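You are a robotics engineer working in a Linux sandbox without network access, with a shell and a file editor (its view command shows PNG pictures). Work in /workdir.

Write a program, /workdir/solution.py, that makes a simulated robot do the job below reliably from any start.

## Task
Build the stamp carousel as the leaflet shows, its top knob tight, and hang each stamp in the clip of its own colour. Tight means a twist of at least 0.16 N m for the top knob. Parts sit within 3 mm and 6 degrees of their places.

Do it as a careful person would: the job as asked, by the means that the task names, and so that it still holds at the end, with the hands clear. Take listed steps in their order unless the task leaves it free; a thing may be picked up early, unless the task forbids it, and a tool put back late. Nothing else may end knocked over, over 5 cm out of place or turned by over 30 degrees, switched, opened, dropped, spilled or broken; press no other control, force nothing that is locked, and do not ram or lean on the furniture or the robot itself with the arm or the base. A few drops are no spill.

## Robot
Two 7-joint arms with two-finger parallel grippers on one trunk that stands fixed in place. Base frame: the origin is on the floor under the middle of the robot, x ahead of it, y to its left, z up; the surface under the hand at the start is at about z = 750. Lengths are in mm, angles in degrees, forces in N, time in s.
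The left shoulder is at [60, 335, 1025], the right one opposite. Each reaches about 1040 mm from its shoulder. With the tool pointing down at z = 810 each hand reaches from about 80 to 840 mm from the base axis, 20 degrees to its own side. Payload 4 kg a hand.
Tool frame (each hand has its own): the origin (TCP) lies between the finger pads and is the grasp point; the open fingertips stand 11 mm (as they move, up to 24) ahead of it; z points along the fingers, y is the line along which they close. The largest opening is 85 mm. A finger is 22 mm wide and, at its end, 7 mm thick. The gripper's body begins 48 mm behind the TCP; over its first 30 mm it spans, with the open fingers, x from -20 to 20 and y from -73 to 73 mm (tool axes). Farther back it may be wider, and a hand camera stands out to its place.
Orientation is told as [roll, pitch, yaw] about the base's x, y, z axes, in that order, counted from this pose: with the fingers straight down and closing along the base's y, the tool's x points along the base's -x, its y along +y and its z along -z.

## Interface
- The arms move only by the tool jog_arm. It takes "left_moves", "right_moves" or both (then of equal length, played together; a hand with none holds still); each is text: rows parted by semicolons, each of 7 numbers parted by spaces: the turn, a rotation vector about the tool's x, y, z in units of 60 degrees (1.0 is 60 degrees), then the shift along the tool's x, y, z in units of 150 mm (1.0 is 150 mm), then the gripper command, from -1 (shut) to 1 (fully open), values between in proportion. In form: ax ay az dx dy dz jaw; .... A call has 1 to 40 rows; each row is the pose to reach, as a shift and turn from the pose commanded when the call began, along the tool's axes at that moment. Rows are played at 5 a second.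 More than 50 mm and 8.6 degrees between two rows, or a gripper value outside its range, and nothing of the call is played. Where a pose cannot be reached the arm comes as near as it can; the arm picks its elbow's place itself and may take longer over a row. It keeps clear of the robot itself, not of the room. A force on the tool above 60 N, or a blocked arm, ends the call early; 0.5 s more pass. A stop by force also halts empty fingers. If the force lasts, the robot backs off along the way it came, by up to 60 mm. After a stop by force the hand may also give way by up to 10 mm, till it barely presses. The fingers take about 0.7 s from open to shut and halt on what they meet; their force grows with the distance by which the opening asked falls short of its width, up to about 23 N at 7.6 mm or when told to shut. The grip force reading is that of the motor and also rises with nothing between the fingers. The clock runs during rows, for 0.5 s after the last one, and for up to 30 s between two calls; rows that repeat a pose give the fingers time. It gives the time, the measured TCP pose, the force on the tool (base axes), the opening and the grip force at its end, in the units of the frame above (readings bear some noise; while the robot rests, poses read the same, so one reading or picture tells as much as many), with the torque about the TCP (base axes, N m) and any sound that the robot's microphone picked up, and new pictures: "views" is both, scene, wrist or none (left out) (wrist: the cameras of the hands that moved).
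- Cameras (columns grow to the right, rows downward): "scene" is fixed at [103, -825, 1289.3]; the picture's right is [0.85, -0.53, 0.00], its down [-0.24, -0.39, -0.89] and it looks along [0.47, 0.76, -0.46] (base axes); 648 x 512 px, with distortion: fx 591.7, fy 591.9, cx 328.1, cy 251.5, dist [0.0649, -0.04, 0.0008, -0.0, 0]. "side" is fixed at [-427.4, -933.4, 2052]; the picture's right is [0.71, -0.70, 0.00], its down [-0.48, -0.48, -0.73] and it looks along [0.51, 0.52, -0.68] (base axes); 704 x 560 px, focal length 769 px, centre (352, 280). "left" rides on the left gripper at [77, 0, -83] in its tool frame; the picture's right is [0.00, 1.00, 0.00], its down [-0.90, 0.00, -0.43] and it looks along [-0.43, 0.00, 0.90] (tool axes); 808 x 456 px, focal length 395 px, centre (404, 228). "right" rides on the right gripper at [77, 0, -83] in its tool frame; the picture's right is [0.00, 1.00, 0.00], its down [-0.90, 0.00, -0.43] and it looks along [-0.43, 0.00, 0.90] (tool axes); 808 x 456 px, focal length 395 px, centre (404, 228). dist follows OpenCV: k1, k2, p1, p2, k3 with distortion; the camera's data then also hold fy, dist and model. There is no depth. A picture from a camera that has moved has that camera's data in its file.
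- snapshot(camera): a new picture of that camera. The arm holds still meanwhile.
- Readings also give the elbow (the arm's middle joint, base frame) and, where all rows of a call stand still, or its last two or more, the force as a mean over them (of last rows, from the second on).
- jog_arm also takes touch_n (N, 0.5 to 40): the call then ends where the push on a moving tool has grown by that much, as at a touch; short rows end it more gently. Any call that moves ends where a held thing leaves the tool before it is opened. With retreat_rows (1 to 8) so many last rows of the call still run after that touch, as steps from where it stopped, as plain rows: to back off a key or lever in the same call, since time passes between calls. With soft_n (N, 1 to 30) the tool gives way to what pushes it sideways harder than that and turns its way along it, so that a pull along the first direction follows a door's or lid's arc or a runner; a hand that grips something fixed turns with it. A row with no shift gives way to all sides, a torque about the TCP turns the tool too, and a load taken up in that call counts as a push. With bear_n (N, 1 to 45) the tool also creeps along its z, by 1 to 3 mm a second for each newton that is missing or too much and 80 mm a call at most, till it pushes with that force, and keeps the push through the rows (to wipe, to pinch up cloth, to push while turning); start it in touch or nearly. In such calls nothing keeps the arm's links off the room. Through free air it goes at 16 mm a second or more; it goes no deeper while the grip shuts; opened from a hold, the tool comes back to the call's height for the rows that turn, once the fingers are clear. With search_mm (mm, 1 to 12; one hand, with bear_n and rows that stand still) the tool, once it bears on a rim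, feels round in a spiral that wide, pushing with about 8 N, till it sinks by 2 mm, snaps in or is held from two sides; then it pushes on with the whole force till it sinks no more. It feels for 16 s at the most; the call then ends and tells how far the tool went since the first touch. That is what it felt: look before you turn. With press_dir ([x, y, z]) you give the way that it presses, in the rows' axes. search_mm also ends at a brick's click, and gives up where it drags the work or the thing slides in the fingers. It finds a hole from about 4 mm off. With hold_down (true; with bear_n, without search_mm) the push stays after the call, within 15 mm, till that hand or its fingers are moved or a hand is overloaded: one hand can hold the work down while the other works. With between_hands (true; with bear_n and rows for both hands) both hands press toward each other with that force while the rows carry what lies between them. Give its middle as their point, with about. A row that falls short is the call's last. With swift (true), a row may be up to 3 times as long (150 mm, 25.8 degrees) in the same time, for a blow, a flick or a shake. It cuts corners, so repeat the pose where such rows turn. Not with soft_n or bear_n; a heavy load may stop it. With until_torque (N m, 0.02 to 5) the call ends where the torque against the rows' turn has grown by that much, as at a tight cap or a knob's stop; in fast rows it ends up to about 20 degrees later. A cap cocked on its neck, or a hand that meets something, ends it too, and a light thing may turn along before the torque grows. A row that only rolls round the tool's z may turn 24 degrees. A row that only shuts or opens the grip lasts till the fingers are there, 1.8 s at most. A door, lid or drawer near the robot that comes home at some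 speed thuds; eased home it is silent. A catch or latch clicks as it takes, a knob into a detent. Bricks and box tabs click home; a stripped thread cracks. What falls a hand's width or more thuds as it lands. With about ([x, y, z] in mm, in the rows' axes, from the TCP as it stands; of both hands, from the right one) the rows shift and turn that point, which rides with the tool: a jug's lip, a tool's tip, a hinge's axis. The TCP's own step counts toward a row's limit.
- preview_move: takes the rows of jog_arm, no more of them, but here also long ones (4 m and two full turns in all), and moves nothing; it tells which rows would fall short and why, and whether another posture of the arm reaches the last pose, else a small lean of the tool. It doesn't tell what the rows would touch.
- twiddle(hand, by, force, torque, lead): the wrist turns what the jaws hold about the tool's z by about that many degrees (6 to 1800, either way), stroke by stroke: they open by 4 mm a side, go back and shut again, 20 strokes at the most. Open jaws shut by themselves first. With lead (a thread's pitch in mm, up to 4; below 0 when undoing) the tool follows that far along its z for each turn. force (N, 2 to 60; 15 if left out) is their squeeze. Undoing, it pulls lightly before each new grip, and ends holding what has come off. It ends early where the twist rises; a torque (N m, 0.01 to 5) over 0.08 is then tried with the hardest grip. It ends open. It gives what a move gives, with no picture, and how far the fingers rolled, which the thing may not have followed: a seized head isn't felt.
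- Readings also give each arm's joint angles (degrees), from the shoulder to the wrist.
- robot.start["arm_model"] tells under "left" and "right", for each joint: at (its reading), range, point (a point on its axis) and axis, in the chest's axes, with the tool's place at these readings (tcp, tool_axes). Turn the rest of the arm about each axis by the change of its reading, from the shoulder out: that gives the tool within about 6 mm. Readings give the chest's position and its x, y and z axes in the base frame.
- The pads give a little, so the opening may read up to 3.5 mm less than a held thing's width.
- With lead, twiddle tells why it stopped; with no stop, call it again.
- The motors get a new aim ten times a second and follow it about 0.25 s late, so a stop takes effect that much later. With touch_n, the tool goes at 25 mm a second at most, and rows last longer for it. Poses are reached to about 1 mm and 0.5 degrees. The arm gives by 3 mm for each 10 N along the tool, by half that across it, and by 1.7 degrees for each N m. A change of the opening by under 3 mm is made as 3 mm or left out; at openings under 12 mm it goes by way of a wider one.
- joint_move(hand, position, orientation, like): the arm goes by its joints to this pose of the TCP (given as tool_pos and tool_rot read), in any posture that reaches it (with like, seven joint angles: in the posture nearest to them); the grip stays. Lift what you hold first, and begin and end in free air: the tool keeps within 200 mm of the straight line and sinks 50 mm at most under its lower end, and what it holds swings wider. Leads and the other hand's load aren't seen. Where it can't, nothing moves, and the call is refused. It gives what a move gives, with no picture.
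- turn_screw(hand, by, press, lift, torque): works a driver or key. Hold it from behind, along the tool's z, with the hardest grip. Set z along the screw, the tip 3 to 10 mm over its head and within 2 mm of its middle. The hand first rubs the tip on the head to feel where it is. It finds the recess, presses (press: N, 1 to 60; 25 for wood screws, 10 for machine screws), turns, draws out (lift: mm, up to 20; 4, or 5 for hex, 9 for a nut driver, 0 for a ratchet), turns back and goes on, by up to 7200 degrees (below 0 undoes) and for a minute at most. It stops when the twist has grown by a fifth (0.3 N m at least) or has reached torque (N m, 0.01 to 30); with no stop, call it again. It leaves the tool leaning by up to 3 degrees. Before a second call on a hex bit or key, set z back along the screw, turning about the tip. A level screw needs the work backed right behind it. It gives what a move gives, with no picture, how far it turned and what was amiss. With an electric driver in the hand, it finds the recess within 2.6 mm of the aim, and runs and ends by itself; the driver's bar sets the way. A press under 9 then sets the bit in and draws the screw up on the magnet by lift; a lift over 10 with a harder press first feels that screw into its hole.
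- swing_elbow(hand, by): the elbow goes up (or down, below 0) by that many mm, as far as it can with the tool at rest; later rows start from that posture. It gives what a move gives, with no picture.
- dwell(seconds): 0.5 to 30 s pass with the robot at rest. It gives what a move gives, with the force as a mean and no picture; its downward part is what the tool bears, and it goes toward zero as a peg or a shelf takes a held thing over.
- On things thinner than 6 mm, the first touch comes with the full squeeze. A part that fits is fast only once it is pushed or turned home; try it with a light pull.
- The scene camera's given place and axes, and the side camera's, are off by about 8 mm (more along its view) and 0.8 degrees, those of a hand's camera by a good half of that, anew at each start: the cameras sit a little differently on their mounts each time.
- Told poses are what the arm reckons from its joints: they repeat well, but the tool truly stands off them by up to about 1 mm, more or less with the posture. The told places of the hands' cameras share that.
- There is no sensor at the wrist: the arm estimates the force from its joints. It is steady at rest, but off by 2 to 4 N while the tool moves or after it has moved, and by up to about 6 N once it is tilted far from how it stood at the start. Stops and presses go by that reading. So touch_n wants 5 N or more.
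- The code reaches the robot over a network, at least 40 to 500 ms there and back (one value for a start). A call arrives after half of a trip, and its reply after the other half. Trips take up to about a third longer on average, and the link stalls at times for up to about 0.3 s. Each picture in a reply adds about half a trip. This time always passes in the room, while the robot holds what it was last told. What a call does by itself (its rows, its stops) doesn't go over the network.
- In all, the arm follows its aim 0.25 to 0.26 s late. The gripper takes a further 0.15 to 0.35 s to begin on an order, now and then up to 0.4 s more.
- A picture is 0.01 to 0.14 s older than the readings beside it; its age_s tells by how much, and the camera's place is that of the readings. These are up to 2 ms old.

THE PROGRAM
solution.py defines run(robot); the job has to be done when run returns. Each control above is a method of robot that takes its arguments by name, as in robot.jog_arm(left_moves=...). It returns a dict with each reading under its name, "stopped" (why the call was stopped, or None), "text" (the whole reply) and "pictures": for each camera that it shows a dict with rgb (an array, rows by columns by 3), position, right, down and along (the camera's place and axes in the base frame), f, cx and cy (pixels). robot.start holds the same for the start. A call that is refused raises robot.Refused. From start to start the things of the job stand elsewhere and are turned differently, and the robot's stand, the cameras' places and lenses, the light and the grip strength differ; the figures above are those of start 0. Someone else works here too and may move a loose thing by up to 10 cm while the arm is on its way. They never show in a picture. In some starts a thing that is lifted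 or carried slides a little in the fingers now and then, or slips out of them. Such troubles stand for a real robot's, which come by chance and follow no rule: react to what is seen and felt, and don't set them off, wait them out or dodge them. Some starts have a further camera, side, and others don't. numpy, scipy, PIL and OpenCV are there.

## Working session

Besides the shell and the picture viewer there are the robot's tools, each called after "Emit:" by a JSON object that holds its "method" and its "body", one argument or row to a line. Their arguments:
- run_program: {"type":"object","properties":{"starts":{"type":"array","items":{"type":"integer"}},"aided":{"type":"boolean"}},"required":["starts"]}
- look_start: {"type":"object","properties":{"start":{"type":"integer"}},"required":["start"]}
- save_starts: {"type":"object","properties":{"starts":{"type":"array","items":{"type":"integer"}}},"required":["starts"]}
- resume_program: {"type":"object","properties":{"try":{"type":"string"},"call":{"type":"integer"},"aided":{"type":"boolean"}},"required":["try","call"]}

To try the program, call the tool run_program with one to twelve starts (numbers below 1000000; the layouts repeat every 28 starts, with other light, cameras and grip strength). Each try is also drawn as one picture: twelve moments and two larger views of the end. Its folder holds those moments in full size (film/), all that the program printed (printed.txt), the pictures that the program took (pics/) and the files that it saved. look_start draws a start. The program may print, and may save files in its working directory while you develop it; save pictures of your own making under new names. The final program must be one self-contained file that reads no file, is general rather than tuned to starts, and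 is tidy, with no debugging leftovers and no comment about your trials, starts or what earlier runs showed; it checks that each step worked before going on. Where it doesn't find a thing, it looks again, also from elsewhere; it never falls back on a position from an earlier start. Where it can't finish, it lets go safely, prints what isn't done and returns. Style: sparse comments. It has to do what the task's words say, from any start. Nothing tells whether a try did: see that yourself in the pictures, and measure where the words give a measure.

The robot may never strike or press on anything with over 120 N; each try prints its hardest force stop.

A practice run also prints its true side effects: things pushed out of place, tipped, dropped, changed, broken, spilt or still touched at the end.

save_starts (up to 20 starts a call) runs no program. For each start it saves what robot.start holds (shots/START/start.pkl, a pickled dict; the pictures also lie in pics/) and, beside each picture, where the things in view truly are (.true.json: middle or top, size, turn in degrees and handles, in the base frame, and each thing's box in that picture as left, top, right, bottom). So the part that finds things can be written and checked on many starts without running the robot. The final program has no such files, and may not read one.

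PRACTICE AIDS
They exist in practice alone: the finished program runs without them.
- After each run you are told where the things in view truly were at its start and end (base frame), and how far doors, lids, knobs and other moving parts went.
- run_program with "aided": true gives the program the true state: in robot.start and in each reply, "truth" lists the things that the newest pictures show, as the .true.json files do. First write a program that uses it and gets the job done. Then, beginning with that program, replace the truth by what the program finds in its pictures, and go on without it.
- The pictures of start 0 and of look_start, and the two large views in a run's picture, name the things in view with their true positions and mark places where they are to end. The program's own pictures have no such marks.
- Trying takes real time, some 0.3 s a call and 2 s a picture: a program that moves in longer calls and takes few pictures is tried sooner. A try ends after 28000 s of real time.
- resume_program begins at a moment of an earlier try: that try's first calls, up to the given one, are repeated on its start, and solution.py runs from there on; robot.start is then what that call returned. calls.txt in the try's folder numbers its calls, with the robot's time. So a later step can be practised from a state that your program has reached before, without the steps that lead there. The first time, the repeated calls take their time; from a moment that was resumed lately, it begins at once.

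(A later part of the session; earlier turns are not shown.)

```bash
cd /workdir && cat src/f_scene.py
```

```text
CARRY = TABLE + np.array([92, 135, 205, 260])
PITCH, TWIST = 1.0, 0.26


class Scene:
    """What stands on the table, and the room that it leaves for a hand."""

    def __init__(self):
        self.parts, self.boards, self.cloth = [], [], np.zeros((0, 3))
        self.front, self.back, self.leaflets, self.wall = -math.inf, math.inf, math.inf, math.inf

    def set_boards(self, boards):
        """The hands stay over the work area: the leaflets lean behind it, and a wall stands at its left."""
        self.boards = boards
        middle = np.mean([board.pose.p for board in boards], 0)
        self.front, self.back, self.wall = middle[0] - 265, middle[0] + 215, middle[1] + 545
        self.leaflets = self.back

    def add(self, part):
        """A part that has rolled far back shows how much room there is before the leaflets."""
        self.parts.append(part)
        x, _, z = part.cloud().T
        self.leaflets = max(self.leaflets, (x - 0.75 * (z - TABLE)).max() + 12)

    def besides(self, *parts):
        return [part for part in self.parts if part not in parts]

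    def fixed_gap(self, points):
        x, y, z = (points - TABLE * UP).T
        gaps = z, self.wall - y, np.maximum((self.leaflets - x) * 0.8 + z * 0.6, z - 275)
        return min(np.min(gaps), *(PLANK.gap(board.pose.local(points)).min() for board in self.boards), 30)

    def hand_room(self, tool, opening, things):
        centre, half = hand_boxes(opening)
        half = half + np.array([0, 0, 2, 3] * 2 + [3] * 7)[:, None]
        room = self.fixed_gap(tool((centre[:, None] + half[:, None] * CORNERS).reshape(-1, 3)))
        clouds = [(tool.local(self.cloth), np.arange(len(centre)))] if tool.p[2] < TABLE + 100 else []
        for thing in things + self.boards:
            near = np.flatnonzero(box_gap(tool.local(thing.centre), centre, half) < thing.shape.radius + room)
            if len(near):
                points = thing.shape.points if thing.shape is PLANK else thing.shape.cloud
                clouds.append(((tool.inverse() @ thing.pose)(points), near))
        for points, near in clouds:
            for k in near:
                close = points[abs(points[:, 2] - centre[k, 2]) < half[k, 2] + room]
                room = min(room, box_gap(close, centre[k], half[k]).min(initial=room))
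        return room

    def part_room(self, part, things):
        points, room = part.pose(part.shape.cloud[::3]), 30
        for thing in things:
            if np.linalg.norm(thing.centre - part.centre) < thing.shape.radius + part.shape.radius + room:
                room = min(room, thing.shape.gap(thing.pose.local(points)).min())
        return room

    def clearance(self, part):
        """How far the part floats over the table, the boards or the foot; below 0 where it is sunk into them."""
        points = part.cloud()
        ground = [BOARD * (abs(board.pose.local(points)[:, :2]) < (133, 103)).all(1) for board in self.boards]
        for foot in (other for other in self.parts if other.shape is FOOT):
            ground.append(np.interp(np.hypot(*(points - foot.pose.p)[:, :2].T), (9, 57, 58), (16, 9.3, 0)))
        return (points[:, 2] - TABLE - np.max(ground, 0)).min()

    def inside(self, place):
        """How far the place lies within the span of the two boards."""
        corners = np.vstack([board.pose(CORNERS * (135, 105, 0)) for board in self.boards])[:, :2]
        return cv2.pointPolygonTest(cv2.convexHull(np.float32(corners)), (float(place[0]), float(place[1])), True)

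    def floor(self, place, radius):
        """Height of the level ground within that radius, or None at an edge or off the boards' span."""
        if self.inside(place) < radius / 2:
            return None
        gap = min((abs(board.pose.local(np.r_[place[:2], 0])[:2]) - (135, 105)).max() for board in self.boards)
        return TABLE if gap > radius else TABLE + BOARD if gap < -radius else None


class Grip:
    """How a part sits in the hand. The tool pose is given in the part's frame."""

    def __init__(self, tool, waist, width, firm=True):
        self.pose, self.waist, self.width, self.opening, self.firm = tool.inverse(), waist, width, width + 12, firm

    def tool(self, pose):
        return pose @ self.pose.inverse()

    def tilt(self):
        return math.degrees(math.atan2(self.pose.R[0, 2], -self.pose.R[2, 2]))


def band_grip(part, band, spin, tilt):
    """A grip on a round band, for a camera heading round the part's axis and a tilt of the fingers to it."""
    height, radius, depth = band
    axes = hand_down(spin, tilt)
    # A part that lies low is taken with the pads' lower corners.
    corner = (depth - 11) * np.clip(2 * (part.pose.R @ axes)[2, 0], -1, 1) * (lean(part.pose.R) > 45)
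    return Grip(Pose(UP * height - axes @ (corner, 0, fingertip(2 * radius) - depth), axes), UP * height, 2 * radius)


def pinch(part, waist, side, tilt, firm):
    """A grip across that point of the part, however it lies; None if the pads cannot get round it."""
    axes, points, spot = hand_down(side, tilt), part.cloud(), part.pose(waist)
    tips = spot + 6 * axes[:, 2]
    tips[2] = max(tips[2], points[:, 2].min() + 3 + 11 * abs(axes[2, 0]))
    x, y, z = ((points - tips) @ axes).T
    y, (low, _, deep) = y[(abs(x) < 12) & (z < 1)], (spot - tips) @ axes
    if abs(low) > 9 or deep > -1 or not len(y) or np.ptp(y) > 70:
        return None
    tool = Pose(tips + axes @ (0, (y.min() + y.max()) / 2, -fingertip(np.ptp(y))), axes)
    return Grip(part.pose.inverse() @ tool, waist, np.ptp(y), firm)


class Route:
    """A checked way in: where the hand hovers, in which posture, and where it ends."""

    def __init__(self, arm, hover, posture, goal, cost):
        self.arm, self.hover, self.posture, self.goal, self.cost = arm, hover, posture, goal, cost


class Arm:
    def __init__(self, robot, name, scene):
        self.robot, self.name, self.scene = robot, name, scene
        self.side = 1 if name == "left" else -1
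        start = robot.start
        self.chain = Chain(start["arm_model"][name], Pose(start["chest position"], np.array(start["chest axes"]).T))
        self.camera, self.held, self.grip, self.parked = Camera(), None, None, False
        self.first = View(start["pictures"][name], self.camera, 85.0)
        self.offsets = [self.first.tool.p - start[f"{name}_tool_pos"]]
        self.note(start)
        self.aim, self.opening = self.tool, 85.0

    def note(self, reply):
        def reading(key):
            return np.array(reply[f"{self.name}_{key}"], float)

        self.joints, self.width, self.force = reading("joint angles"), float(reading("grip_width")), reading("ft_force")
        axes = Rotation.from_euler("xyz", reading("tool_rot"), degrees=True).as_matrix() @ DOWN
        self.told = reading("tool_pos")
        self.tool = Pose(self.told + np.median(self.offsets, 0), axes)

    def settle(self, reply, goal):
        """Takes in a reply. True if the hand got there."""
        self.note(reply)
        miss, give = goal.offset(self.tool), 0.4 * np.linalg.norm(self.force)
        arrived = not reply["stopped"] and np.linalg.norm(miss[:3]) < 3.5 + give and np.linalg.norm(miss[3:]) < 2.5
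        pressing = not reply["stopped"] and np.linalg.norm(self.force) > 6
        self.aim, self.parked = goal if arrived or pressing else self.tool, False
        if self.held and self.width < self.grip.width / 2:
            part = self.let_go()
            self.jaws(self.grip.width + 9)
            raise Mishap(f"the {part.name} slipped out of the fingers")
        return arrived

    def let_go(self):
        part, self.held = self.held, None
        part.pose = self.tool @ self.grip.pose
        return part

    def play(self, poses, **options):
        inverse = self.aim.inverse()
        rows = [[*turn_of((inverse @ pose).R) / 60, *(inverse @ pose).p / 150, self.opening / 42.5 - 1] for pose in poses]
        text = ";".join(" ".join(f"{value:.5f}" for value in row) for row in rows)
        return self.settle(self.robot.jog_arm(**{f"{self.name}_moves": text}, **options), poses[-1])

    def slide(self, *goals, step=40.0, **options):
        """Straight moves through the goals. True if the hand got there."""
        poses = [self.aim]
        for goal in goals:
            poses += poses[-1].path(goal, step)
        return all(self.play(poses[k:k + 18], **options) for k in range(1, len(poses), 18))

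    def creep(self, goal, touch):
        """A straight move that ends at a touch. True if the hand got there, or nearly."""
        return any(self.slide(goal, touch_n=touch) or np.linalg.norm(goal.p - self.tool.p) < 2.2 for _ in range(2))

    def feel(self):
        """Circles with a light push till the held part sinks, and follows it down."""
        self.play([self.aim] * 2, bear_n=8, search_mm=4, press_dir=(-self.aim.R[2]).tolist())
        self.aim = self.tool

    def jaws(self, opening):
        self.opening = opening
        self.play([self.aim] * 2)

    def twiddle(self, angle):
        """Turns the knob. Gives how far the fingers rolled and whether the twist stopped them."""
        reply = self.robot.twiddle(hand=self.name, by=angle, force=15, torque=TWIST, lead=PITCH)
        self.note(reply)
        self.aim, self.opening = self.tool, self.width
        return reply["fingers rolled"], "torque asked" in (reply["stopped"] or "")

    def look(self):
        view = View(self.robot.snapshot(camera=self.name)["pictures"][self.name], self.camera, self.width)
        self.offsets.append(view.tool.p - self.told)
        return view

    def home(self, side):
        """Where the hand of that side waits."""
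        x, y, _ = self.chain.shoulder
        return np.array([x + 230, min(side * abs(y), self.scene.wall - 120), TABLE + 330])

    def cramped(self, q):
        """Whether the arm comes near the wall, the trunk or the other hand's home."""
        tool, _, joints = self.chain.forward(q)
        return (joints[3, 1] > self.scene.wall - 60 or joints[3, 1] * self.side < 40
                or off_line(self.home(-self.side), tool.p, joints[5]) < 160)

    def strain(self, q):
        """A cost for a posture; infinite where it is cramped, near a joint stop or nearly singular."""
        margin = min(self.chain.margin(q), q[3] - 10, abs(q[5]) - 16)
        if margin < 2 or self.cramped(q):
            return math.inf
        return 0.05 * abs(q[2]) + 0.6 * max(0, 14 - margin) + 8 * (q[5] < 0)

    def trace(self, q, poses):
        """The posture after straight moves through the poses, and the worst strain on the way."""
        last, worst = self.chain.forward(q)[0], self.strain(q)
        for goal in poses:
            for pose in last.path(goal, 25):
                q = self.chain.follow(q, pose)
                if q is None or self.chain.margin(q) < 1:
                    return None, math.inf
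                worst = max(worst, self.strain(q))
            last = goal
        return q, worst

    def perch(self, pose, height):
        """The pose raised till the hand and its load are at that height, and kept within easy reach."""
        centre, half = hand_boxes(40)
        low = (pose(centre)[:, 2] - half @ abs(pose.R[2])).min()
        if self.held:
            low = min(low, (pose @ self.grip.pose)(self.held.shape.cloud[::7])[:, 2].min())
        pose = pose + UP * max(0, height - low)
        out = pose(self.chain.wrist) - self.chain.shoulder
        farthest = math.sqrt(max(705 ** 2 - out[2] ** 2, 1))
        return pose + unit(out * (1, 1, 0)) * min(0, farthest - across(out))

    def route(self, poses):
        """The best way to play the poses, from the first on, or None if the arm cannot."""
        postures = [(self.strain(q), q) for q in self.chain.postures(poses[-1], (0, -18, 18, -36, 36, -60, 60))]
        for cost, q in sorted(postures, key=lambda posture: posture[0])[:5]:
            if cost < math.inf:
                q, cost = self.trace(q, poses[-2::-1])
            if (cost < math.inf and self.trace(q, [self.perch(poses[0], CARRY[0] + 20)])[1] < math.inf
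                    and (not self.held or any(self.lifts(poses[0], q)))):
                return Route(self, poses[0], q, poses[-1], cost)
        return None

    def room(self, tool):
        room = self.scene.hand_room(tool, self.width, self.scene.parts)
        if self.held:
            load = self.held.at(tool @ self.grip.pose)
            room = min(room, self.scene.part_room(load, self.scene.parts), self.scene.fixed_gap(load.cloud()[::5]))
        return room

    def lifts(self, pose, posture, righted=False):
        """For each carrying height, a pose that is reached from there by a clear straight move, and its posture."""
        least = min(3, self.room(pose) - 1)
        start = Pose(pose.p, shortest_turn(pose.R[:, 2], -UP) @ pose.R) if righted else pose
        for height in CARRY:
            perch = self.perch(start, height)
            q, strain = self.trace(posture, [perch])
            able = strain < math.inf or q is not None and pose is self.aim
            if able and all(self.room(step) >= least for step in pose.path(perch, 20)):
                yield perch, q
            elif not righted:
                return

    def transits(self, pose, posture, route, righted=(False, False)):
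        """Ways to the route's hover, the lowest first: up, across by the joints, down."""
        ends = self.lifts(pose, posture, righted[0]), self.lifts(route.hover, route.posture, righted[1])
        for (up, start), (over, end) in sorted(itertools.product(*ends), key=lambda way: sum(end[0].p[2] for end in way)):
            tools = [self.chain.forward(q)[0] for q in np.linspace(start, end, int(abs(end - start).max() / 5) + 2)]
            places, low = np.array([tool.p for tool in tools]), min(up.p[2], over.p[2])
            direct = places[:, 2].min() > low - 48 and off_line(places, up.p, over.p).max() < 190
            if direct and all(self.room(tool) > 16 * (low < CARRY[-1]) for tool in tools):
                yield up, over, end

    def swing(self, goal, posture):
        angles = Rotation.from_matrix(goal.R @ DOWN).as_euler("xyz", degrees=True)
        try:
            reply = self.robot.joint_move(hand=self.name, position=(goal.p + self.told - self.tool.p).tolist(),
                                          orientation=angles.tolist(), like=posture.tolist())
        except self.robot.Refused:
            return False
        if not self.settle(reply, goal):
            raise Mishap(f"the {self.name} arm was held up")
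        return True

    def steer(self, goal, posture):
        """Follows the joints' way in short straight moves."""
        way = np.linspace(self.joints, posture, int(abs(posture - self.joints).max() / 4) + 2)[1:]
        return not any(map(self.cramped, way)) and self.slide(*(self.chain.forward(q)[0] for q in way[:-1]), goal)

    def cross(self, route):
        """Where a tilted hand finds no way as it is, it is righted for the crossing."""
        refused = None
        for righted in (False, False), (True, False), (True, True), (False, True):
            if all(lean(-pose.R) > 10 for pose in itertools.compress((self.aim, route.hover), righted)):
                for up, over, posture in itertools.islice(self.transits(self.aim, self.joints, route, righted), 3):
                    if abs(self.aim.offset(up)).max() > 1 and not self.slide(up):
                        raise Mishap(f"the {self.name} hand could not rise")
                    if self.swing(over, posture):
                        return True
                    refused = over, posture
        return bool(refused) and self.steer(*refused)

    def travel(self, route):
        """Goes to above the route's hover, if need be by way of a high place."""
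        if self.cross(route):
            return
        places = self.chain.shoulder * (1, 0.75, 0) + (370, 0, 0), self.aim.p, (self.aim.p + route.hover.p) / 2
        stops = (self.route([Pose([*place[:2], TABLE + 300], hand_down(side))]) for place in places for side in range(0, 360, 60))

        def detour(stop):
            return abs(stop.posture - self.joints).max() + abs(stop.posture - route.posture).max()

        for stop in sorted(filter(None, stops), key=detour):
            onward = any(any(self.transits(stop.hover, stop.posture, route, (False, end))) for end in (False, True))
            if onward and self.cross(stop) and self.cross(route):
                return
        if self.aim.p[2] < TABLE + 300 and self.room(self.aim + 40 * UP) > 3:
            self.slide(self.aim + 40 * UP)
        raise Mishap(f"the {self.name} hand found no way there")

    def descend(self, route):
        if abs(self.aim.offset(route.hover)).max() > 1 and not self.slide(route.hover):
            raise Mishap(f"the {self.name} hand could not come down")

    def go(self, route):
        self.travel(route)
        self.descend(route)

    def park(self):
        if not self.parked:
            self.go(self.route([Pose(self.home(self.side), hand_down(0))]))
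            self.parked = True
```

```bash
cd /workdir && ls runs | tail -12 && grep -nE '^(!!|==)' runs/029_start49/log.txt | head -90
```

```text
027_start27
027_start4
027_start51
028_start25
029_start35
029_start38
029_start39
029_start41
029_start48
029_start49
029_start52
029_start54
29:== prepare cpu 28 wall 189
30:== pick yellow stamp right lean 88 tilt 45 cam -70  [475.7   9.2 760.4]
41:== put_down cpu 28 wall 232
50:== pick first sleeve left lean 0 tilt 0 cam -137  [554.5  43.4 775.1]
63:== approach cpu 31 wall 296
68:== slip_on cpu 31 wall 305
77:== pick large wheel left lean 6 tilt 0 cam 4  [451.2 284.7 764. ]
89:== approach cpu 32 wall 366
97:== slip_on cpu 33 wall 382
106:== pick green stamp right lean 0 tilt 0 cam 45  [265.2 113.3 786.2]
118:== approach cpu 36 wall 469
126:== hang cpu 37 wall 480
135:== pick red stamp left lean 0 tilt 0 cam -158  [271.1 206.3 786.2]
146:== approach cpu 39 wall 514
154:== hang cpu 40 wall 538
163:== pick yellow stamp right lean 0 tilt 0 cam 169  [340.3  14.6 779.8]
176:== approach cpu 41 wall 590
184:== hang cpu 42 wall 605
193:== pick blue stamp left lean 11 tilt 0 cam -150  [296.3 295.  782.5]
205:== approach cpu 44 wall 660
213:== hang cpu 45 wall 678
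222:== inspect cpu 45 wall 695
223:== find_carousel cpu 45 wall 695
234:== make_room cpu 46 wall 726
235:== pick second sleeve right lean 90 tilt -90 cam 93  [ 378.1 -490.7  757.6]
246:== put_down cpu 48 wall 757
255:== make_room cpu 48 wall 782
256:== pick second sleeve right lean 90 tilt -45 cam 84  [ 415.2 -435.7  766.4]
268:== put_down cpu 49 wall 805
278:== pick second sleeve right lean 0 tilt 0 cam 82  [ 414.8 -435.1  784. ]
289:== hunt cpu 50 wall 858
297:== make_room cpu 51 wall 888
298:== pick second sleeve right lean 90 tilt 58 cam -6  [ 449.  -438.3  766.9]
303:!! pick: the second sleeve is no longer where it was
304:== hunt cpu 52 wall 898
312:== make_room cpu 54 wall 927
313:== pick second sleeve right lean 90 tilt 45 cam -8  [ 410.  -389.   766.9]
318:!! pick: the second sleeve is no longer where it was
319:== hunt cpu 54 wall 939
327:== make_room cpu 56 wall 978
328:== pick second sleeve right lean 90 tilt 45 cam -9  [ 409.6 -390.1  766.9]
339:!! make_room: the second sleeve slipped out of the fingers
340:== hunt cpu 57 wall 1000
348:== make_room cpu 58 wall 1027
349:== pick second sleeve right lean 90 tilt -58 cam 170  [ 446.1 -395.2  766.9]
360:== put_down cpu 59 wall 1057
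364:!! swing: the second sleeve slipped out of the fingers
365:== hunt cpu 59 wall 1079
372:== make_room cpu 61 wall 1121
373:== pick second sleeve right lean 90 tilt -115 cam -1  [ 338.7 -385.   765.9]
378:!! pick: the second sleeve is no longer where it was
379:== hunt cpu 63 wall 1136
387:== make_room cpu 64 wall 1183
388:== pick second sleeve right lean 90 tilt 90 cam -4  [ 338.8 -384.1  766.9]
399:== put_down cpu 66 wall 1212
408:== make_room cpu 67 wall 1236
409:== pick second sleeve right lean 90 tilt -58 cam 164  [ 400.3 -434.5  766.1]
421:== put_down cpu 68 wall 1267
430:== pick second sleeve right lean 0 tilt 0 cam -87  [ 385.2 -435.2  783.6]
442:== approach cpu 69 wall 1327
450:== slip_on cpu 69 wall 1349
457:== pick small wheel right lean 0 tilt 0 cam 0  [ 526.3 -395.3  766.5]
468:== approach cpu 70 wall 1381
476:== slip_on cpu 71 wall 1398
483:== make_room cpu 72 wall 1407
484:== pick knob right lean 0 tilt -25 cam -9  [ 262.2 -241.2  763.3]
496:== put_down cpu 75 wall 1434
505:== pick knob right lean 0 tilt 0 cam -109  [340.4  15.1 763.4]
517:== approach cpu 76 wall 1481
525:== screw_on cpu 77 wall 1506
529:== tighten cpu 77 wall 1516
542:== pick pink stamp right lean 0 tilt 0 cam -60  [ 331.7 -259.9  783.2]
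554:== approach cpu 79 wall 1911
562:== hang cpu 82 wall 1927
571:== pick orange stamp right lean 0 tilt 0 cam -86  [ 527.1 -245.8  783.8]
582:== approach cpu 83 wall 1972
590:== hang cpu 89 wall 1995
599:== pick purple stamp right lean 0 tilt 0 cam -146  [ 396.4 -348.6  783.4]
611:== approach cpu 93 wall 2044
619:== hang cpu 94 wall 2059
628:== pick teal stamp right lean 0 tilt 0 cam 7  [ 430.4 -295.9  783.3]
640:== approach cpu 96 wall 2098
648:== hang cpu 99 wall 2113
657:== inspect cpu 102 wall 2133
658:== find_carousel cpu 102 wall 2133
673:== pick green stamp right lean 1 tilt -25 cam 37  [485.4 -91.5 813.2]
685:== finish cpu 108 wall 2191
```

```bash
cd /workdir && grep -nE '^(!!|==)' runs/029_start54/log.txt | head -120; cat dev/t_sleeve.py; cat dev/dbg.py
```

```text
29:== prepare cpu 31 wall 194
30:== move_foot cpu 32 wall 194
31:== pick foot left lean 0 tilt 0 cam 90  [546.   31.4 834.2]
45:== pick first sleeve left lean 0 tilt 0 cam 5  [434.8 203.6 782.7]
56:== approach cpu 33 wall 275
64:== slip_on cpu 33 wall 289
71:== pick large wheel left lean 5 tilt 0 cam 2  [608.9 316.  763.2]
83:== approach cpu 34 wall 332
91:== slip_on cpu 35 wall 350
98:== pick red stamp left lean 0 tilt 0 cam 132  [333.  390.2 786.2]
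109:== approach cpu 37 wall 397
117:== hang cpu 38 wall 412
126:== pick green stamp left lean 0 tilt 0 cam 110  [334.2 268.  786.5]
136:== approach cpu 39 wall 446
144:== hang cpu 40 wall 458
153:== pick yellow stamp left lean 0 tilt 0 cam 123  [413.7 437.4 778.2]
165:== approach cpu 42 wall 488
173:== hang cpu 42 wall 505
182:== make_room cpu 43 wall 519
183:== pick blue stamp left lean 18 tilt 25 cam 177  [303.1 195.6 784.8]
193:== put_down cpu 46 wall 545
202:== pick blue stamp left lean 0 tilt 0 cam -80  [491.8 210.2 785.5]
213:== approach cpu 48 wall 613
221:== hang cpu 48 wall 638
230:== inspect cpu 49 wall 653
231:== find_carousel cpu 49 wall 653
242:== make_room cpu 50 wall 692
243:== pick second sleeve left lean 90 tilt 58 cam 178  [ 363.1 -149.   758. ]
246:!! pick: the second sleeve is no longer where it was
247:== hunt cpu 51 wall 701
254:== make_room cpu 52 wall 732
255:== pick second sleeve left lean 90 tilt 58 cam 178  [ 363.6 -143.1  760.6]
259:!! pick: the second sleeve is no longer where it was
260:== hunt cpu 53 wall 745
267:== make_room cpu 54 wall 774
268:== pick second sleeve left lean 90 tilt -58 cam -1  [ 363.2 -142.9  760.6]
280:!! make_room: the second sleeve slipped out of the fingers
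281:== hunt cpu 55 wall 802
289:== make_room cpu 57 wall 833
290:== pick second sleeve left lean 90 tilt -90 cam 129  [ 356.6 -182.   757.9]
296:!! pick: the second sleeve is no longer where it was
297:== hunt cpu 59 wall 854
305:== make_room cpu 60 wall 881
306:== pick second sleeve left lean 90 tilt 90 cam 128  [ 331.8 -135.5  758.9]
318:== put_down cpu 67 wall 915
322:!! swing: the second sleeve slipped out of the fingers
323:== hunt cpu 67 wall 928
330:== make_room cpu 69 wall 960
331:== pick second sleeve left lean 90 tilt -90 cam 175  [284.5 -71.5 757.9]
337:!! pick: the second sleeve is no longer where it was
338:== hunt cpu 71 wall 978
346:== make_room cpu 73 wall 1009
347:== pick second sleeve left lean 90 tilt -58 cam -4  [285.  -65.8 760.5]
359:== put_down cpu 73 wall 1037
368:== pick second sleeve left lean 0 tilt 0 cam 129  [461.7 211.6 783.4]
379:== approach cpu 75 wall 1091
387:== slip_on cpu 75 wall 1125
394:== pick small wheel right lean 0 tilt 0 cam -121  [ 553.8 -242.6  766.2]
406:== approach cpu 76 wall 1179
414:== slip_on cpu 77 wall 1200
421:== pick knob right lean 0 tilt 0 cam 50  [ 442.4 -151.9  771.4]
432:== approach cpu 78 wall 1234
440:== screw_on cpu 79 wall 1250
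444:== tighten cpu 79 wall 1256
457:== pick pink stamp right lean 0 tilt 0 cam 74  [ 438.4 -304.9  783.2]
468:== approach cpu 80 wall 1534
472:!! swing: the pink stamp slipped out of the fingers
473:== hunt cpu 80 wall 1547
480:== pick pink stamp right lean 0 tilt 0 cam 25  [ 492.8 -232.2  782.9]
491:== approach cpu 83 wall 1608
499:== hang cpu 84 wall 1633
508:== pick purple stamp right lean 0 tilt 0 cam 72  [ 434.  -218.9  783.4]
520:== approach cpu 86 wall 1686
528:== hang cpu 87 wall 1708
537:== pick orange stamp right lean 0 tilt 0 cam -80  [477.1 -92.8 775.2]
549:== approach cpu 89 wall 1752
557:== hang cpu 90 wall 1767
566:== pick teal stamp right lean 0 tilt 0 cam -170  [347.7 -38.1 775.1]
577:== approach cpu 92 wall 1815
585:== hang cpu 98 wall 1857
594:== inspect cpu 101 wall 1882
595:== find_carousel cpu 101 wall 1882
610:== finish cpu 103 wall 1917
exec(open('/workdir/dev/t_hunt.py').read().replace("__name__=='__main__'","0"))
def data():
    if os.path.exists('tmp/sleeves.pkl'): return pickle.load(open('tmp/sleeves.pkl','rb'))
    out=[]
    for d in '026_start14 026_start15 026_start16 026_start18 027_start1 027_start15 027_start2 027_start25 029_start48 029_start49 029_start54'.split():
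        R,C=cases(d)
        for name,ns,truth,was in C:
            if 'sleeve' in name and truth[2]<770 and was and len(best_views(truth,[R.view(n) for n in ns],9))>1: out.append((d,name,ns,truth))
    pickle.dump(out,open('tmp/sleeves.pkl','wb')); return out
ims=[]; E=[]
for d,name,ns,truth in data():
    R=Run(d); V=[R.view(n) for n in ns]; S=scene_at(R,ns[-1],name); p=Part(name,TUBE); t=time.time(); sc,p.pose=find(p,V,S)
    if p.pose is None: print(d,'none'); continue
    e=p.centre-truth; ax=p.pose.R[:,2]; side=unit(cross(UP,ax)); E.append(abs(e@side))
    print(d,ns[0],len(ns),'%.2f'%sc,'side %.1f along %.1f z %.1f'%(e@side,e@ax,e[2]),'%.1fs'%(time.time()-t),[round(float(gleam(p,v)),1) for v in best_views(p.centre,V,3)],flush=True)
    ims+=([crop(v,[p],160,36) for v in best_views(p.centre,V,3)]+[np.zeros((160,160,3),np.uint8)]*3)[:3]
print('mean %.2f max %.1f'%(np.mean(E),max(E))); sheet(ims,9)


import os, pickle, time, traceback
W0 = os.times().elapsed
np.set_printoptions(precision=1, suppress=True, linewidth=200, legacy="1.25")
LOG = open("log.txt", "w"); ST = dict(t=0, n=0, job=None, looks=[]); SHOTS = []; TRUTH = {}
def true_of(p): return [v for k, v in TRUTH.items() if {"knob": "knob", "first": "sleeve0", "second": "sleeve0", "large": "large clip", "small": "small clip"}.get(p.name.split()[0], p.name.split()[0] + " hand") in k]
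def log(*a): LOG.write(" ".join(map(str, a)) + "\n"); LOG.flush()
def wrapm(cls, name, before=None, after=None):
    f = getattr(cls, name)
    def g(self, *a, **k):
        c = before(self, *a, **k) if before else None
        try: r = f(self, *a, **k)
        except Trouble as e:
            if not hasattr(e, "seen"): e.seen = 1; log("!! %s: %s" % (name, e))
            raise
        if after: after(self, r, c, *a, **k)
        return r
    setattr(cls, name, g)
class Spy:
    def __init__(s, r): s.r, s.start, s.Refused = r, r.start, r.Refused
    def __getattr__(s, n):
        def g(**k):
            try: r = getattr(s.r, n)(**k)
            except s.Refused as e: log("REFUSED", n, e, *([np.array(ST["r"][k["hand"] + "_joint angles"]), np.array(k["like"])] if n == "joint_move" else [])); raise
            for t in r.get("truth") or []:
                if "centre" in t: TRUTH[t["name"] + ("" if "sleeve" not in t["name"] else str(int(t["centre"][2] > 790 and math.dist(t["centre"][:2], ST["job"].foot.pose.p[:2]) < 9)) if ST["job"].foot.pose else "")] = (ST["n"], t["centre"], t.get("tilt"))
            ST["n"] += 1; ST["t"] = r.get("time", ST["t"]); ST["op"] = n[:4] + "".join(" %s%s" % (q[:2], k[q]) for q in ("touch_n", "bear_n") if q in k); ST["r"] = r
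            if n == "twiddle": log("#%d %.0f twiddle" % (ST["n"], ST["t"]), r["fingers rolled"], r["stopped"], r[k["hand"] + "_tool_pos"], r[k["hand"] + "_grip_width"])
            return r
        return g
def _settle(self, reply, goal, _f=Arm.settle):
    try: return _f(self, reply, goal)
    finally:
        m = goal.offset(self.tool)
        log("#%d %.0f %s %s %s miss %s %.1f F%s w%.1f %s" % (ST["n"], ST["t"], self.name[0], ST["op"], goal.p, m[:3], np.linalg.norm(m[3:]), self.force.round().astype(int), self.width, (reply["stopped"] or "")[:60]))
Arm.settle = _settle
def state(job): return {p.name: (p.pose.p, p.pose.R, p.mounted, p in job.scene.parts) for p in [job.foot, *job.parts.values()] if p.pose is not None}
def _look(self, v, c):
    self.last = v; v.n = ST["n"]; j = ST["job"]
    ST["looks"].append(dict(n=v.n, arm=self.name, w=self.width, err=self.camera.error, grey=self.camera.grey, parts=state(j), boards=[(b.pose.p, b.pose.R) for b in j.scene.boards],
                            held=self.held and (self.held.name, self.grip.pose.p, self.grip.pose.R, self.grip.waist, self.grip.width)))
    pickle.dump(ST["looks"], open("looks.pkl", "wb"))
wrapm(Arm, "look", None, _look)
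def crop(v, parts, size=200, half=None, at=None, text=""):
    U = np.vstack([v.pixels(p.pose(outline(p, v, parts)[0])) for p in parts])
    at = parts[0].centre if at is None else at; c = v.pixels(at)
    h = (half or parts[0].shape.radius * 1.2) * v.focal / max(v.eye.local(at)[2], 30); s = size / 2 / h
    A = np.array([[s, 0, size / 2 - c[0] * s], [0, s, size / 2 - c[1] * s]])
    im = cv2.warpAffine((255 * (v.rgb / 255.) ** .7).astype(np.uint8), A, (size, size), flags=cv2.INTER_CUBIC)
    for u in U @ A[:, :2].T + A[:, 2]:
        if (u >= 0).all() and (u < size - 1).all(): im[int(u[1] + .5), int(u[0] + .5)] = (0, 255, 0)
    cv2.putText(im, "%d %s" % (getattr(v, "n", 0), text), (2, 12), 0, .42, (255, 255, 0)); SHOTS.append(im[..., ::-1].copy())
    k = (len(SHOTS) - 1) // 40; ims = SHOTS[40 * k:]; ims = ims + [SHOTS[0] * 0] * (-len(ims) % 8)
    cv2.imwrite("fits%d.png" % k, np.vstack([np.hstack(ims[i:i + 8]) for i in range(0, len(ims), 8)]))
def _hold(self, r, g, arm, view):
    s = agreement(arm.held, [view]); w = arm.grip.waist
    log("    hold", arm.held.name, r, "%.2f" % s, arm.grip.pose(w) - g(w), g.offset(arm.grip.pose)[3:], "label %.2f" % arm.held.label); crop(view, [arm.held], text="hold %.2f" % s)
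wrapm(Watch, "check_hold", lambda s, arm, view: arm.grip.pose, _hold)
def _car(self, r, p, views):
    o = self.scene.parts + [a.held for a in self.arms if a.held]
    log("    foot", r, "%.2f" % agreement(self.foot, views, o), self.foot.pose.p, p.offset(self.foot.pose)[:3], *["| %s %.2f yaw %.1f lean %.1f" % (w.name[0], agreement(w, views, o), heading(w.pose.R[:, 0]), lean(w.pose.R)) for w in self.mounted() if is_wheel(w)])
    crop(views[0], [self.foot] + self.mounted() + [a.held for a in self.arms if a.held], half=95, at=self.foot.pose.p + 90 * UP, text="foot")
wrapm(Watch, "check_carousel", lambda s, v: s.foot.pose, _car)
wrapm(Watch, "seen_seated", None, lambda s, r, c, part, views: log("    seated", part.name, r, "%.2f" % agreement(part, views, s.scene.parts), part.pose.p, "lean %.1f yaw %.1f" % (lean(part.pose.R), heading(part.pose.R[:, 0]))))
wrapm(Watch, "seek", lambda s, v: s.missing(), lambda s, r, c, v: [log("    found", p.name, *((p.centre, "lean %.0f yaw %.0f %.2f label %.2f" % (lean(p.pose.R), heading(p.pose.R[:, 0]), agreement(p, best_views(p.centre, v, 5), s.scene.parts), p.label)) if p in s.scene.parts else ["NOT"]), true_of(p) or "") for p in c])
wrapm(Watch, "doubted", None, lambda s, r, c, v, parts: r and log("    doubted", [p.name for p in r]))
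wrapm(Watch, "survey", None, lambda s, r, c: log("    cal", [a.camera.error.round(2).tolist() for a in s.arms], "foot", s.foot.pose.p, "cloth", len(s.scene.cloth)))
wrapm(Job, "pick", lambda s, part, route, grip: log("== pick", part.name, route.arm.name, "lean %.0f tilt %.0f cam %.0f %s" % (lean(part.pose.R), grip.tilt(), heading(route.goal.R[:, 0]), "" if grip.firm else "PINCH"), part.centre) or part.pose,
      lambda s, r, p, part, route, grip: (log("    moved", p.offset(part.pose)), crop(r.last, [part], text="pick")))
for _n in "put_down", "move_foot", "hunt", "find_carousel", "inspect", "finish", "slip_on", "screw_on", "hang", "approach", "make_room", "drag", "prepare", "tighten":
    wrapm(Job, _n, lambda s, *a, _n=_n: log("== %s" % _n, "cpu %.0f wall %.0f" % (time.process_time(), os.times().elapsed - W0)))
wrapm(Job, "__init__", lambda s, r: ST.update(job=s))
_run = run
def run(robot):
    try: _run(Spy(robot))
    except Exception: log(traceback.format_exc()); raise
    finally: log("END t %.0f calls %d cpu %.0f wall %.0f" % (ST["t"], ST["n"], time.process_time(), os.times().elapsed - W0))
def _sw(self, r, c, goal, posture):
    if abs(self.joints - posture).max() > 12 and r: log("    POSTURE", self.joints, posture)
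wrapm(Arm, "swing", None, _sw)
wrapm(Arm, "steer", None, lambda s, r, c, goal, posture: log("    STEER", r, s.joints, posture))
```

```bash
cd /workdir && sed -n 278,366p runs/029_start49/log.txt | cut -c1-220
```

```text
== pick second sleeve right lean 0 tilt 0 cam 82  [ 414.8 -435.1  784. ]
#235 566 r jog_ [ 396.9 -478.7  866. ] miss [ 0.2 -0.2  0.3] 0.1 F[-2 -1  1] w26.9 
#236 573 r join [ 414.5 -435.4  864.8] miss [-0.2 -0.1 -0.4] 0.1 F[0 2 0] w26.9 
#237 575 r jog_ [ 414.5 -435.4  864.8] miss [-0.3  0.  -0.5] 0.1 F[0 2 0] w29.5 
#239 577 r jog_ [ 414.8 -433.9  844.3] miss [ 0.1 -0.1 -0.3] 0.1 F[0 1 1] w29.5 
#240 579 r jog_ to10 [ 414.9 -433.9  819.3] miss [-0.5 -0.  -0.5] 0.1 F[0 1 1] w29.5 
#241 580 r jog_ [ 414.9 -433.9  819.3] miss [-0.5 -0.  -0. ] 0.1 F[0 1 1] w17.5 
    moved [ 0.2  1.3 -0.  -0.   0.  -0.4]
#242 582 r jog_ [ 414.9 -433.9  831.3] miss [-0.4 -0.2  0.3] 0.1 F[ 2  2 -2] w16.8 
#244 585 r jog_ [ 414.7 -434.2  839.3] miss [0.  0.  0.1] 0.0 F[0 1 0] w26.9 
#244 585 r jog_ [ 414.9 -433.9  889.3] miss [ -0.1  -0.3 -49.9] 0.1 F[0 1 0] w26.9 stopped in row 1 (right hand): the held thing left the tool;
== hunt cpu 50 wall 858
#245 586 r jog_ [ 414.7 -434.2  864.8] miss [-0.5  0.2  0. ] 0.1 F[0 0 0] w26.9 
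#246 600 r join [ 397.3 -437.7  982. ] miss [ 0.2 -0.  -0.3] 0.3 F[0 0 0] w26.9 
#247 602 r jog_ [ 397.3 -437.7  982. ] miss [ 0.2 -0.  -0.4] 0.3 F[0 0 0] w85.2 
#249 618 r join [ 408.2 -417.3  982. ] miss [ 0.2 -0.5  0.1] 0.3 F[0 0 0] w85.2 
#251 625 r join [ 432.9 -433.4  982. ] miss [-0.5 -0.3  0.2] 0.4 F[0 1 0] w85.2 
    foot True 0.63 [ 431.2 -123.9  750.3] [-0.1  1.3  0.4] | l 0.55 yaw -147.5 lean 0.3
    found second sleeve [ 449.  -438.3  766.9] lean 90 yaw 26 0.63 label 0.00 [(251, [447.0, -440.0, 766.0], 90)]
== make_room cpu 51 wall 888
== pick second sleeve right lean 90 tilt 58 cam -6  [ 449.  -438.3  766.9]
#253 630 r join [ 493.8 -442.8  867. ] miss [0.4 0.  0.2] 0.1 F[0 2 1] w85.2 
#255 632 r jog_ [ 493.8 -442.8  824.7] miss [-0.4  0.4 -0.2] 0.1 F[ 1  2 -1] w30.0 
#256 634 r jog_ [ 493.8 -442.8  824.7] miss [-0.3  0.4 -0.1] 0.2 F[1 2 0] w30.0 
    doubted ['second sleeve']
!! pick: the second sleeve is no longer where it was
== hunt cpu 52 wall 898
#258 636 r jog_ [ 493.8 -442.8  867. ] miss [-0.1  0.1  0.6] 0.2 F[ 0  2 -1] w30.0 
#259 645 r join [ 431.8 -435.   982. ] miss [ 0.  -0.3  0. ] 0.3 F[1 2 1] w30.0 
#260 647 r jog_ [ 431.8 -435.   982. ] miss [ 0.1 -0.2  0. ] 0.3 F[1 2 1] w85.2 
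#262 651 r join [ 450.6 -421.4  982. ] miss [0.3 0.1 0. ] 0.3 F[-1  2 -1] w85.2 
#264 659 r join [ 465.7 -446.7  982. ] miss [-0.3  0.1 -0.5] 0.2 F[0 1 0] w85.2 
    foot True 0.66 [ 430.8 -123.6  749.8] [-0.5  0.3 -0.5] | l 0.68 yaw -147.6 lean 0.0
    found second sleeve [ 410.  -389.   766.9] lean 90 yaw -22 0.64 label 0.00 [(264, [408.0, -393.0, 766.0], 90)]
== make_room cpu 54 wall 927
== pick second sleeve right lean 90 tilt 45 cam -8  [ 410.  -389.   766.9]
#266 664 r join [ 466.7 -396.9  865.8] miss [ 0.3 -0.5  0.3] 0.2 F[1 1 1] w85.2 
#268 667 r jog_ [ 466.7 -396.9  816.7] miss [-0.3  0.1 -0.2] 0.2 F[2 1 1] w30.5 
#269 668 r jog_ [ 466.7 -396.9  816.7] miss [-0.3 -0.  -0.1] 0.2 F[2 1 1] w30.5 
    doubted ['second sleeve']
!! pick: the second sleeve is no longer where it was
== hunt cpu 54 wall 939
#271 670 r jog_ [ 466.7 -396.9  865.8] miss [-0.1 -0.1  0.3] 0.4 F[ 0  2 -2] w30.5 
#272 680 r join [ 392.6 -390.   982. ] miss [ 0.  -0.4  0. ] 0.2 F[0 2 0] w30.5 
#273 681 r jog_ [ 392.6 -390.   982. ] miss [ 0.1 -0.3 -0.1] 0.2 F[0 2 0] w85.2 
#275 697 r join [ 407.6 -372.4  982. ] miss [-0.3  0.5 -0.3] 0.2 F[-1 -1  0] w85.2 
#277 704 r join [ 428.3 -393.5  982. ] miss [-0.1  0.1 -0.1] 0.2 F[0 0 0] w85.2 
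    foot True 0.67 [ 431.3 -124.3  750.1] [ 0.5 -0.7  0.3] | l 0.72 yaw -147.8 lean 0.4
    found second sleeve [ 409.6 -390.1  766.9] lean 90 yaw 171 0.70 label 0.00 [(277, [408.0, -393.0, 766.0], 90)]
== make_room cpu 56 wall 978
== pick second sleeve right lean 90 tilt 45 cam -9  [ 409.6 -390.1  766.9]
#279 710 r join [ 466.2 -398.9  865.8] miss [-0.1 -0.2 -0.5] 0.3 F[2 2 0] w85.2 
#281 712 r jog_ [ 466.2 -398.9  816.7] miss [-0.2 -0.1  0.2] 0.2 F[ 1  1 -1] w30.0 
#282 714 r jog_ [ 466.2 -398.9  816.7] miss [-0.2 -0.1  0.2] 0.2 F[ 1  1 -1] w30.0 
#284 716 r jog_ [ 452.2 -399.1  801.8] miss [0.5 0.4 0.8] 0.2 F[2 2 0] w30.0 
#285 718 r jog_ to10 [ 434.9 -396.5  783.9] miss [-0.6  0.3 -0.8] 0.2 F[2 3 0] w30.0 
#286 719 r jog_ [ 434.9 -396.5  783.9] miss [-0.4  0.2 -0.5] 0.2 F[2 3 0] w16.8 
    moved [ 0.3 -2.7 -1.5 -0.2 -0.6  0.2]
#287 721 r jog_ [ 434.9 -396.5  795.9] miss [-0.3  0.2 -0.1] 0.2 F[ 0  2 -1] w16.8 
#289 724 r jog_ [ 434.5 -396.4  854.8] miss [-0.1  0.  -0.1] 0.1 F[ 1  2 -1] w26.9 
#289 724 r jog_ [ 434.9 -396.5  853.9] miss [-0.4  0.1  0.8] 0.2 F[ 1  2 -1] w26.9 stopped in row 2 (right hand): the held thing left the tool;
!! make_room: the second sleeve slipped out of the fingers
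== hunt cpu 57 wall 1000
#290 725 r jog_ [ 434.5 -396.4  865.9] miss [-0.4 -0.1  0.1] 0.1 F[3 2 0] w26.9 
#291 734 r join [ 393.1 -385.4  982. ] miss [ 0.2 -0.2 -0.1] 0.2 F[0 1 0] w26.9 
#292 736 r jog_ [ 393.1 -385.4  982. ] miss [ 0.2 -0.2 -0.3] 0.3 F[0 1 0] w85.2 
#294 742 r join [ 413.8 -375.1  982. ] miss [-0.2  0.3 -0.2] 0.1 F[-1  0  1] w85.2 
#296 749 r join [ 424.5 -402.6  982. ] miss [0.6 0.2 0.1] 0.4 F[1 0 1] w85.2 
    foot True 0.65 [ 431.4 -124.4  750.4] [ 0.1 -0.1  0.3] | l 0.71 yaw -147.8 lean 0.4
    found second sleeve [ 446.1 -395.2  766.9] lean 90 yaw 160 0.67 label 0.00 [(296, [445.0, -398.0, 766.0], 90)]
== make_room cpu 58 wall 1027
== pick second sleeve right lean 90 tilt -58 cam 170  [ 446.1 -395.2  766.9]
#298 762 r join [ 490.4 -403.3  867. ] miss [-0.3  0.3 -0.3] 0.3 F[0 0 0] w85.2 
#300 764 r jog_ [ 490.4 -403.3  824.7] miss [-0.1 -0.1  0. ] 0.3 F[ 1  1 -2] w29.5 
#301 766 r jog_ [ 490.4 -403.3  824.7] miss [0.  0.  0.1] 0.3 F[ 1  1 -2] w29.5 
#303 767 r jog_ [ 479.8 -399.9  807.6] miss [0.3 0.2 0.4] 0.2 F[1 1 0] w29.5 
#304 769 r jog_ to10 [ 466.6 -398.5  786.4] miss [-0.3 -0.2 -0. ] 0.2 F[0 0 0] w29.5 
#305 771 r jog_ [ 466.6 -398.5  786.4] miss [-0.1  0.   0.5] 0.2 F[0 0 0] w16.3 
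    moved [-0.8 -2.8 -0.3  0.1 -0.1  4.2]
#306 772 r jog_ [ 466.6 -398.5  798.4] miss [ 0.  -0.2  0.7] 0.1 F[ 0  0 -3] w16.3 
#307 774 r jog_ [ 466.6 -398.5  856.4] miss [-0.1 -0.3  0.6] 0.2 F[ 0  1 -2] w16.3 
    hold second sleeve True 0.84 [-0.  -0.   1.3] [-3.1 -0.6 -1.9] label 0.00
== put_down cpu 59 wall 1057
#309 776 r jog_ [ 466.6 -398.5  872.1] miss [-0.2 -0.6  0.1] 0.1 F[ 0  2 -2] w16.3 
#311 786 r jog_ [ 368.2 -391.1  884.5] miss [0.4 0.7 0.1] 0.3 F[ 1  2 -1] w26.9 
#311 786 r jog_ [ 390.8 -453.5  890.1] miss [-22.2  63.2  -5.4] 103.0 F[ 1  2 -1] w26.9 stopped (right hand): the held thing left the tool; the comm
!! swing: the second sleeve slipped out of the fingers
== hunt cpu 59 wall 1079
#312 795 r join [ 343.6 -393.3  982. ] miss [ 0.7 -0.  -0.3] 0.2 F[ 0  1 -2] w26.9 
```

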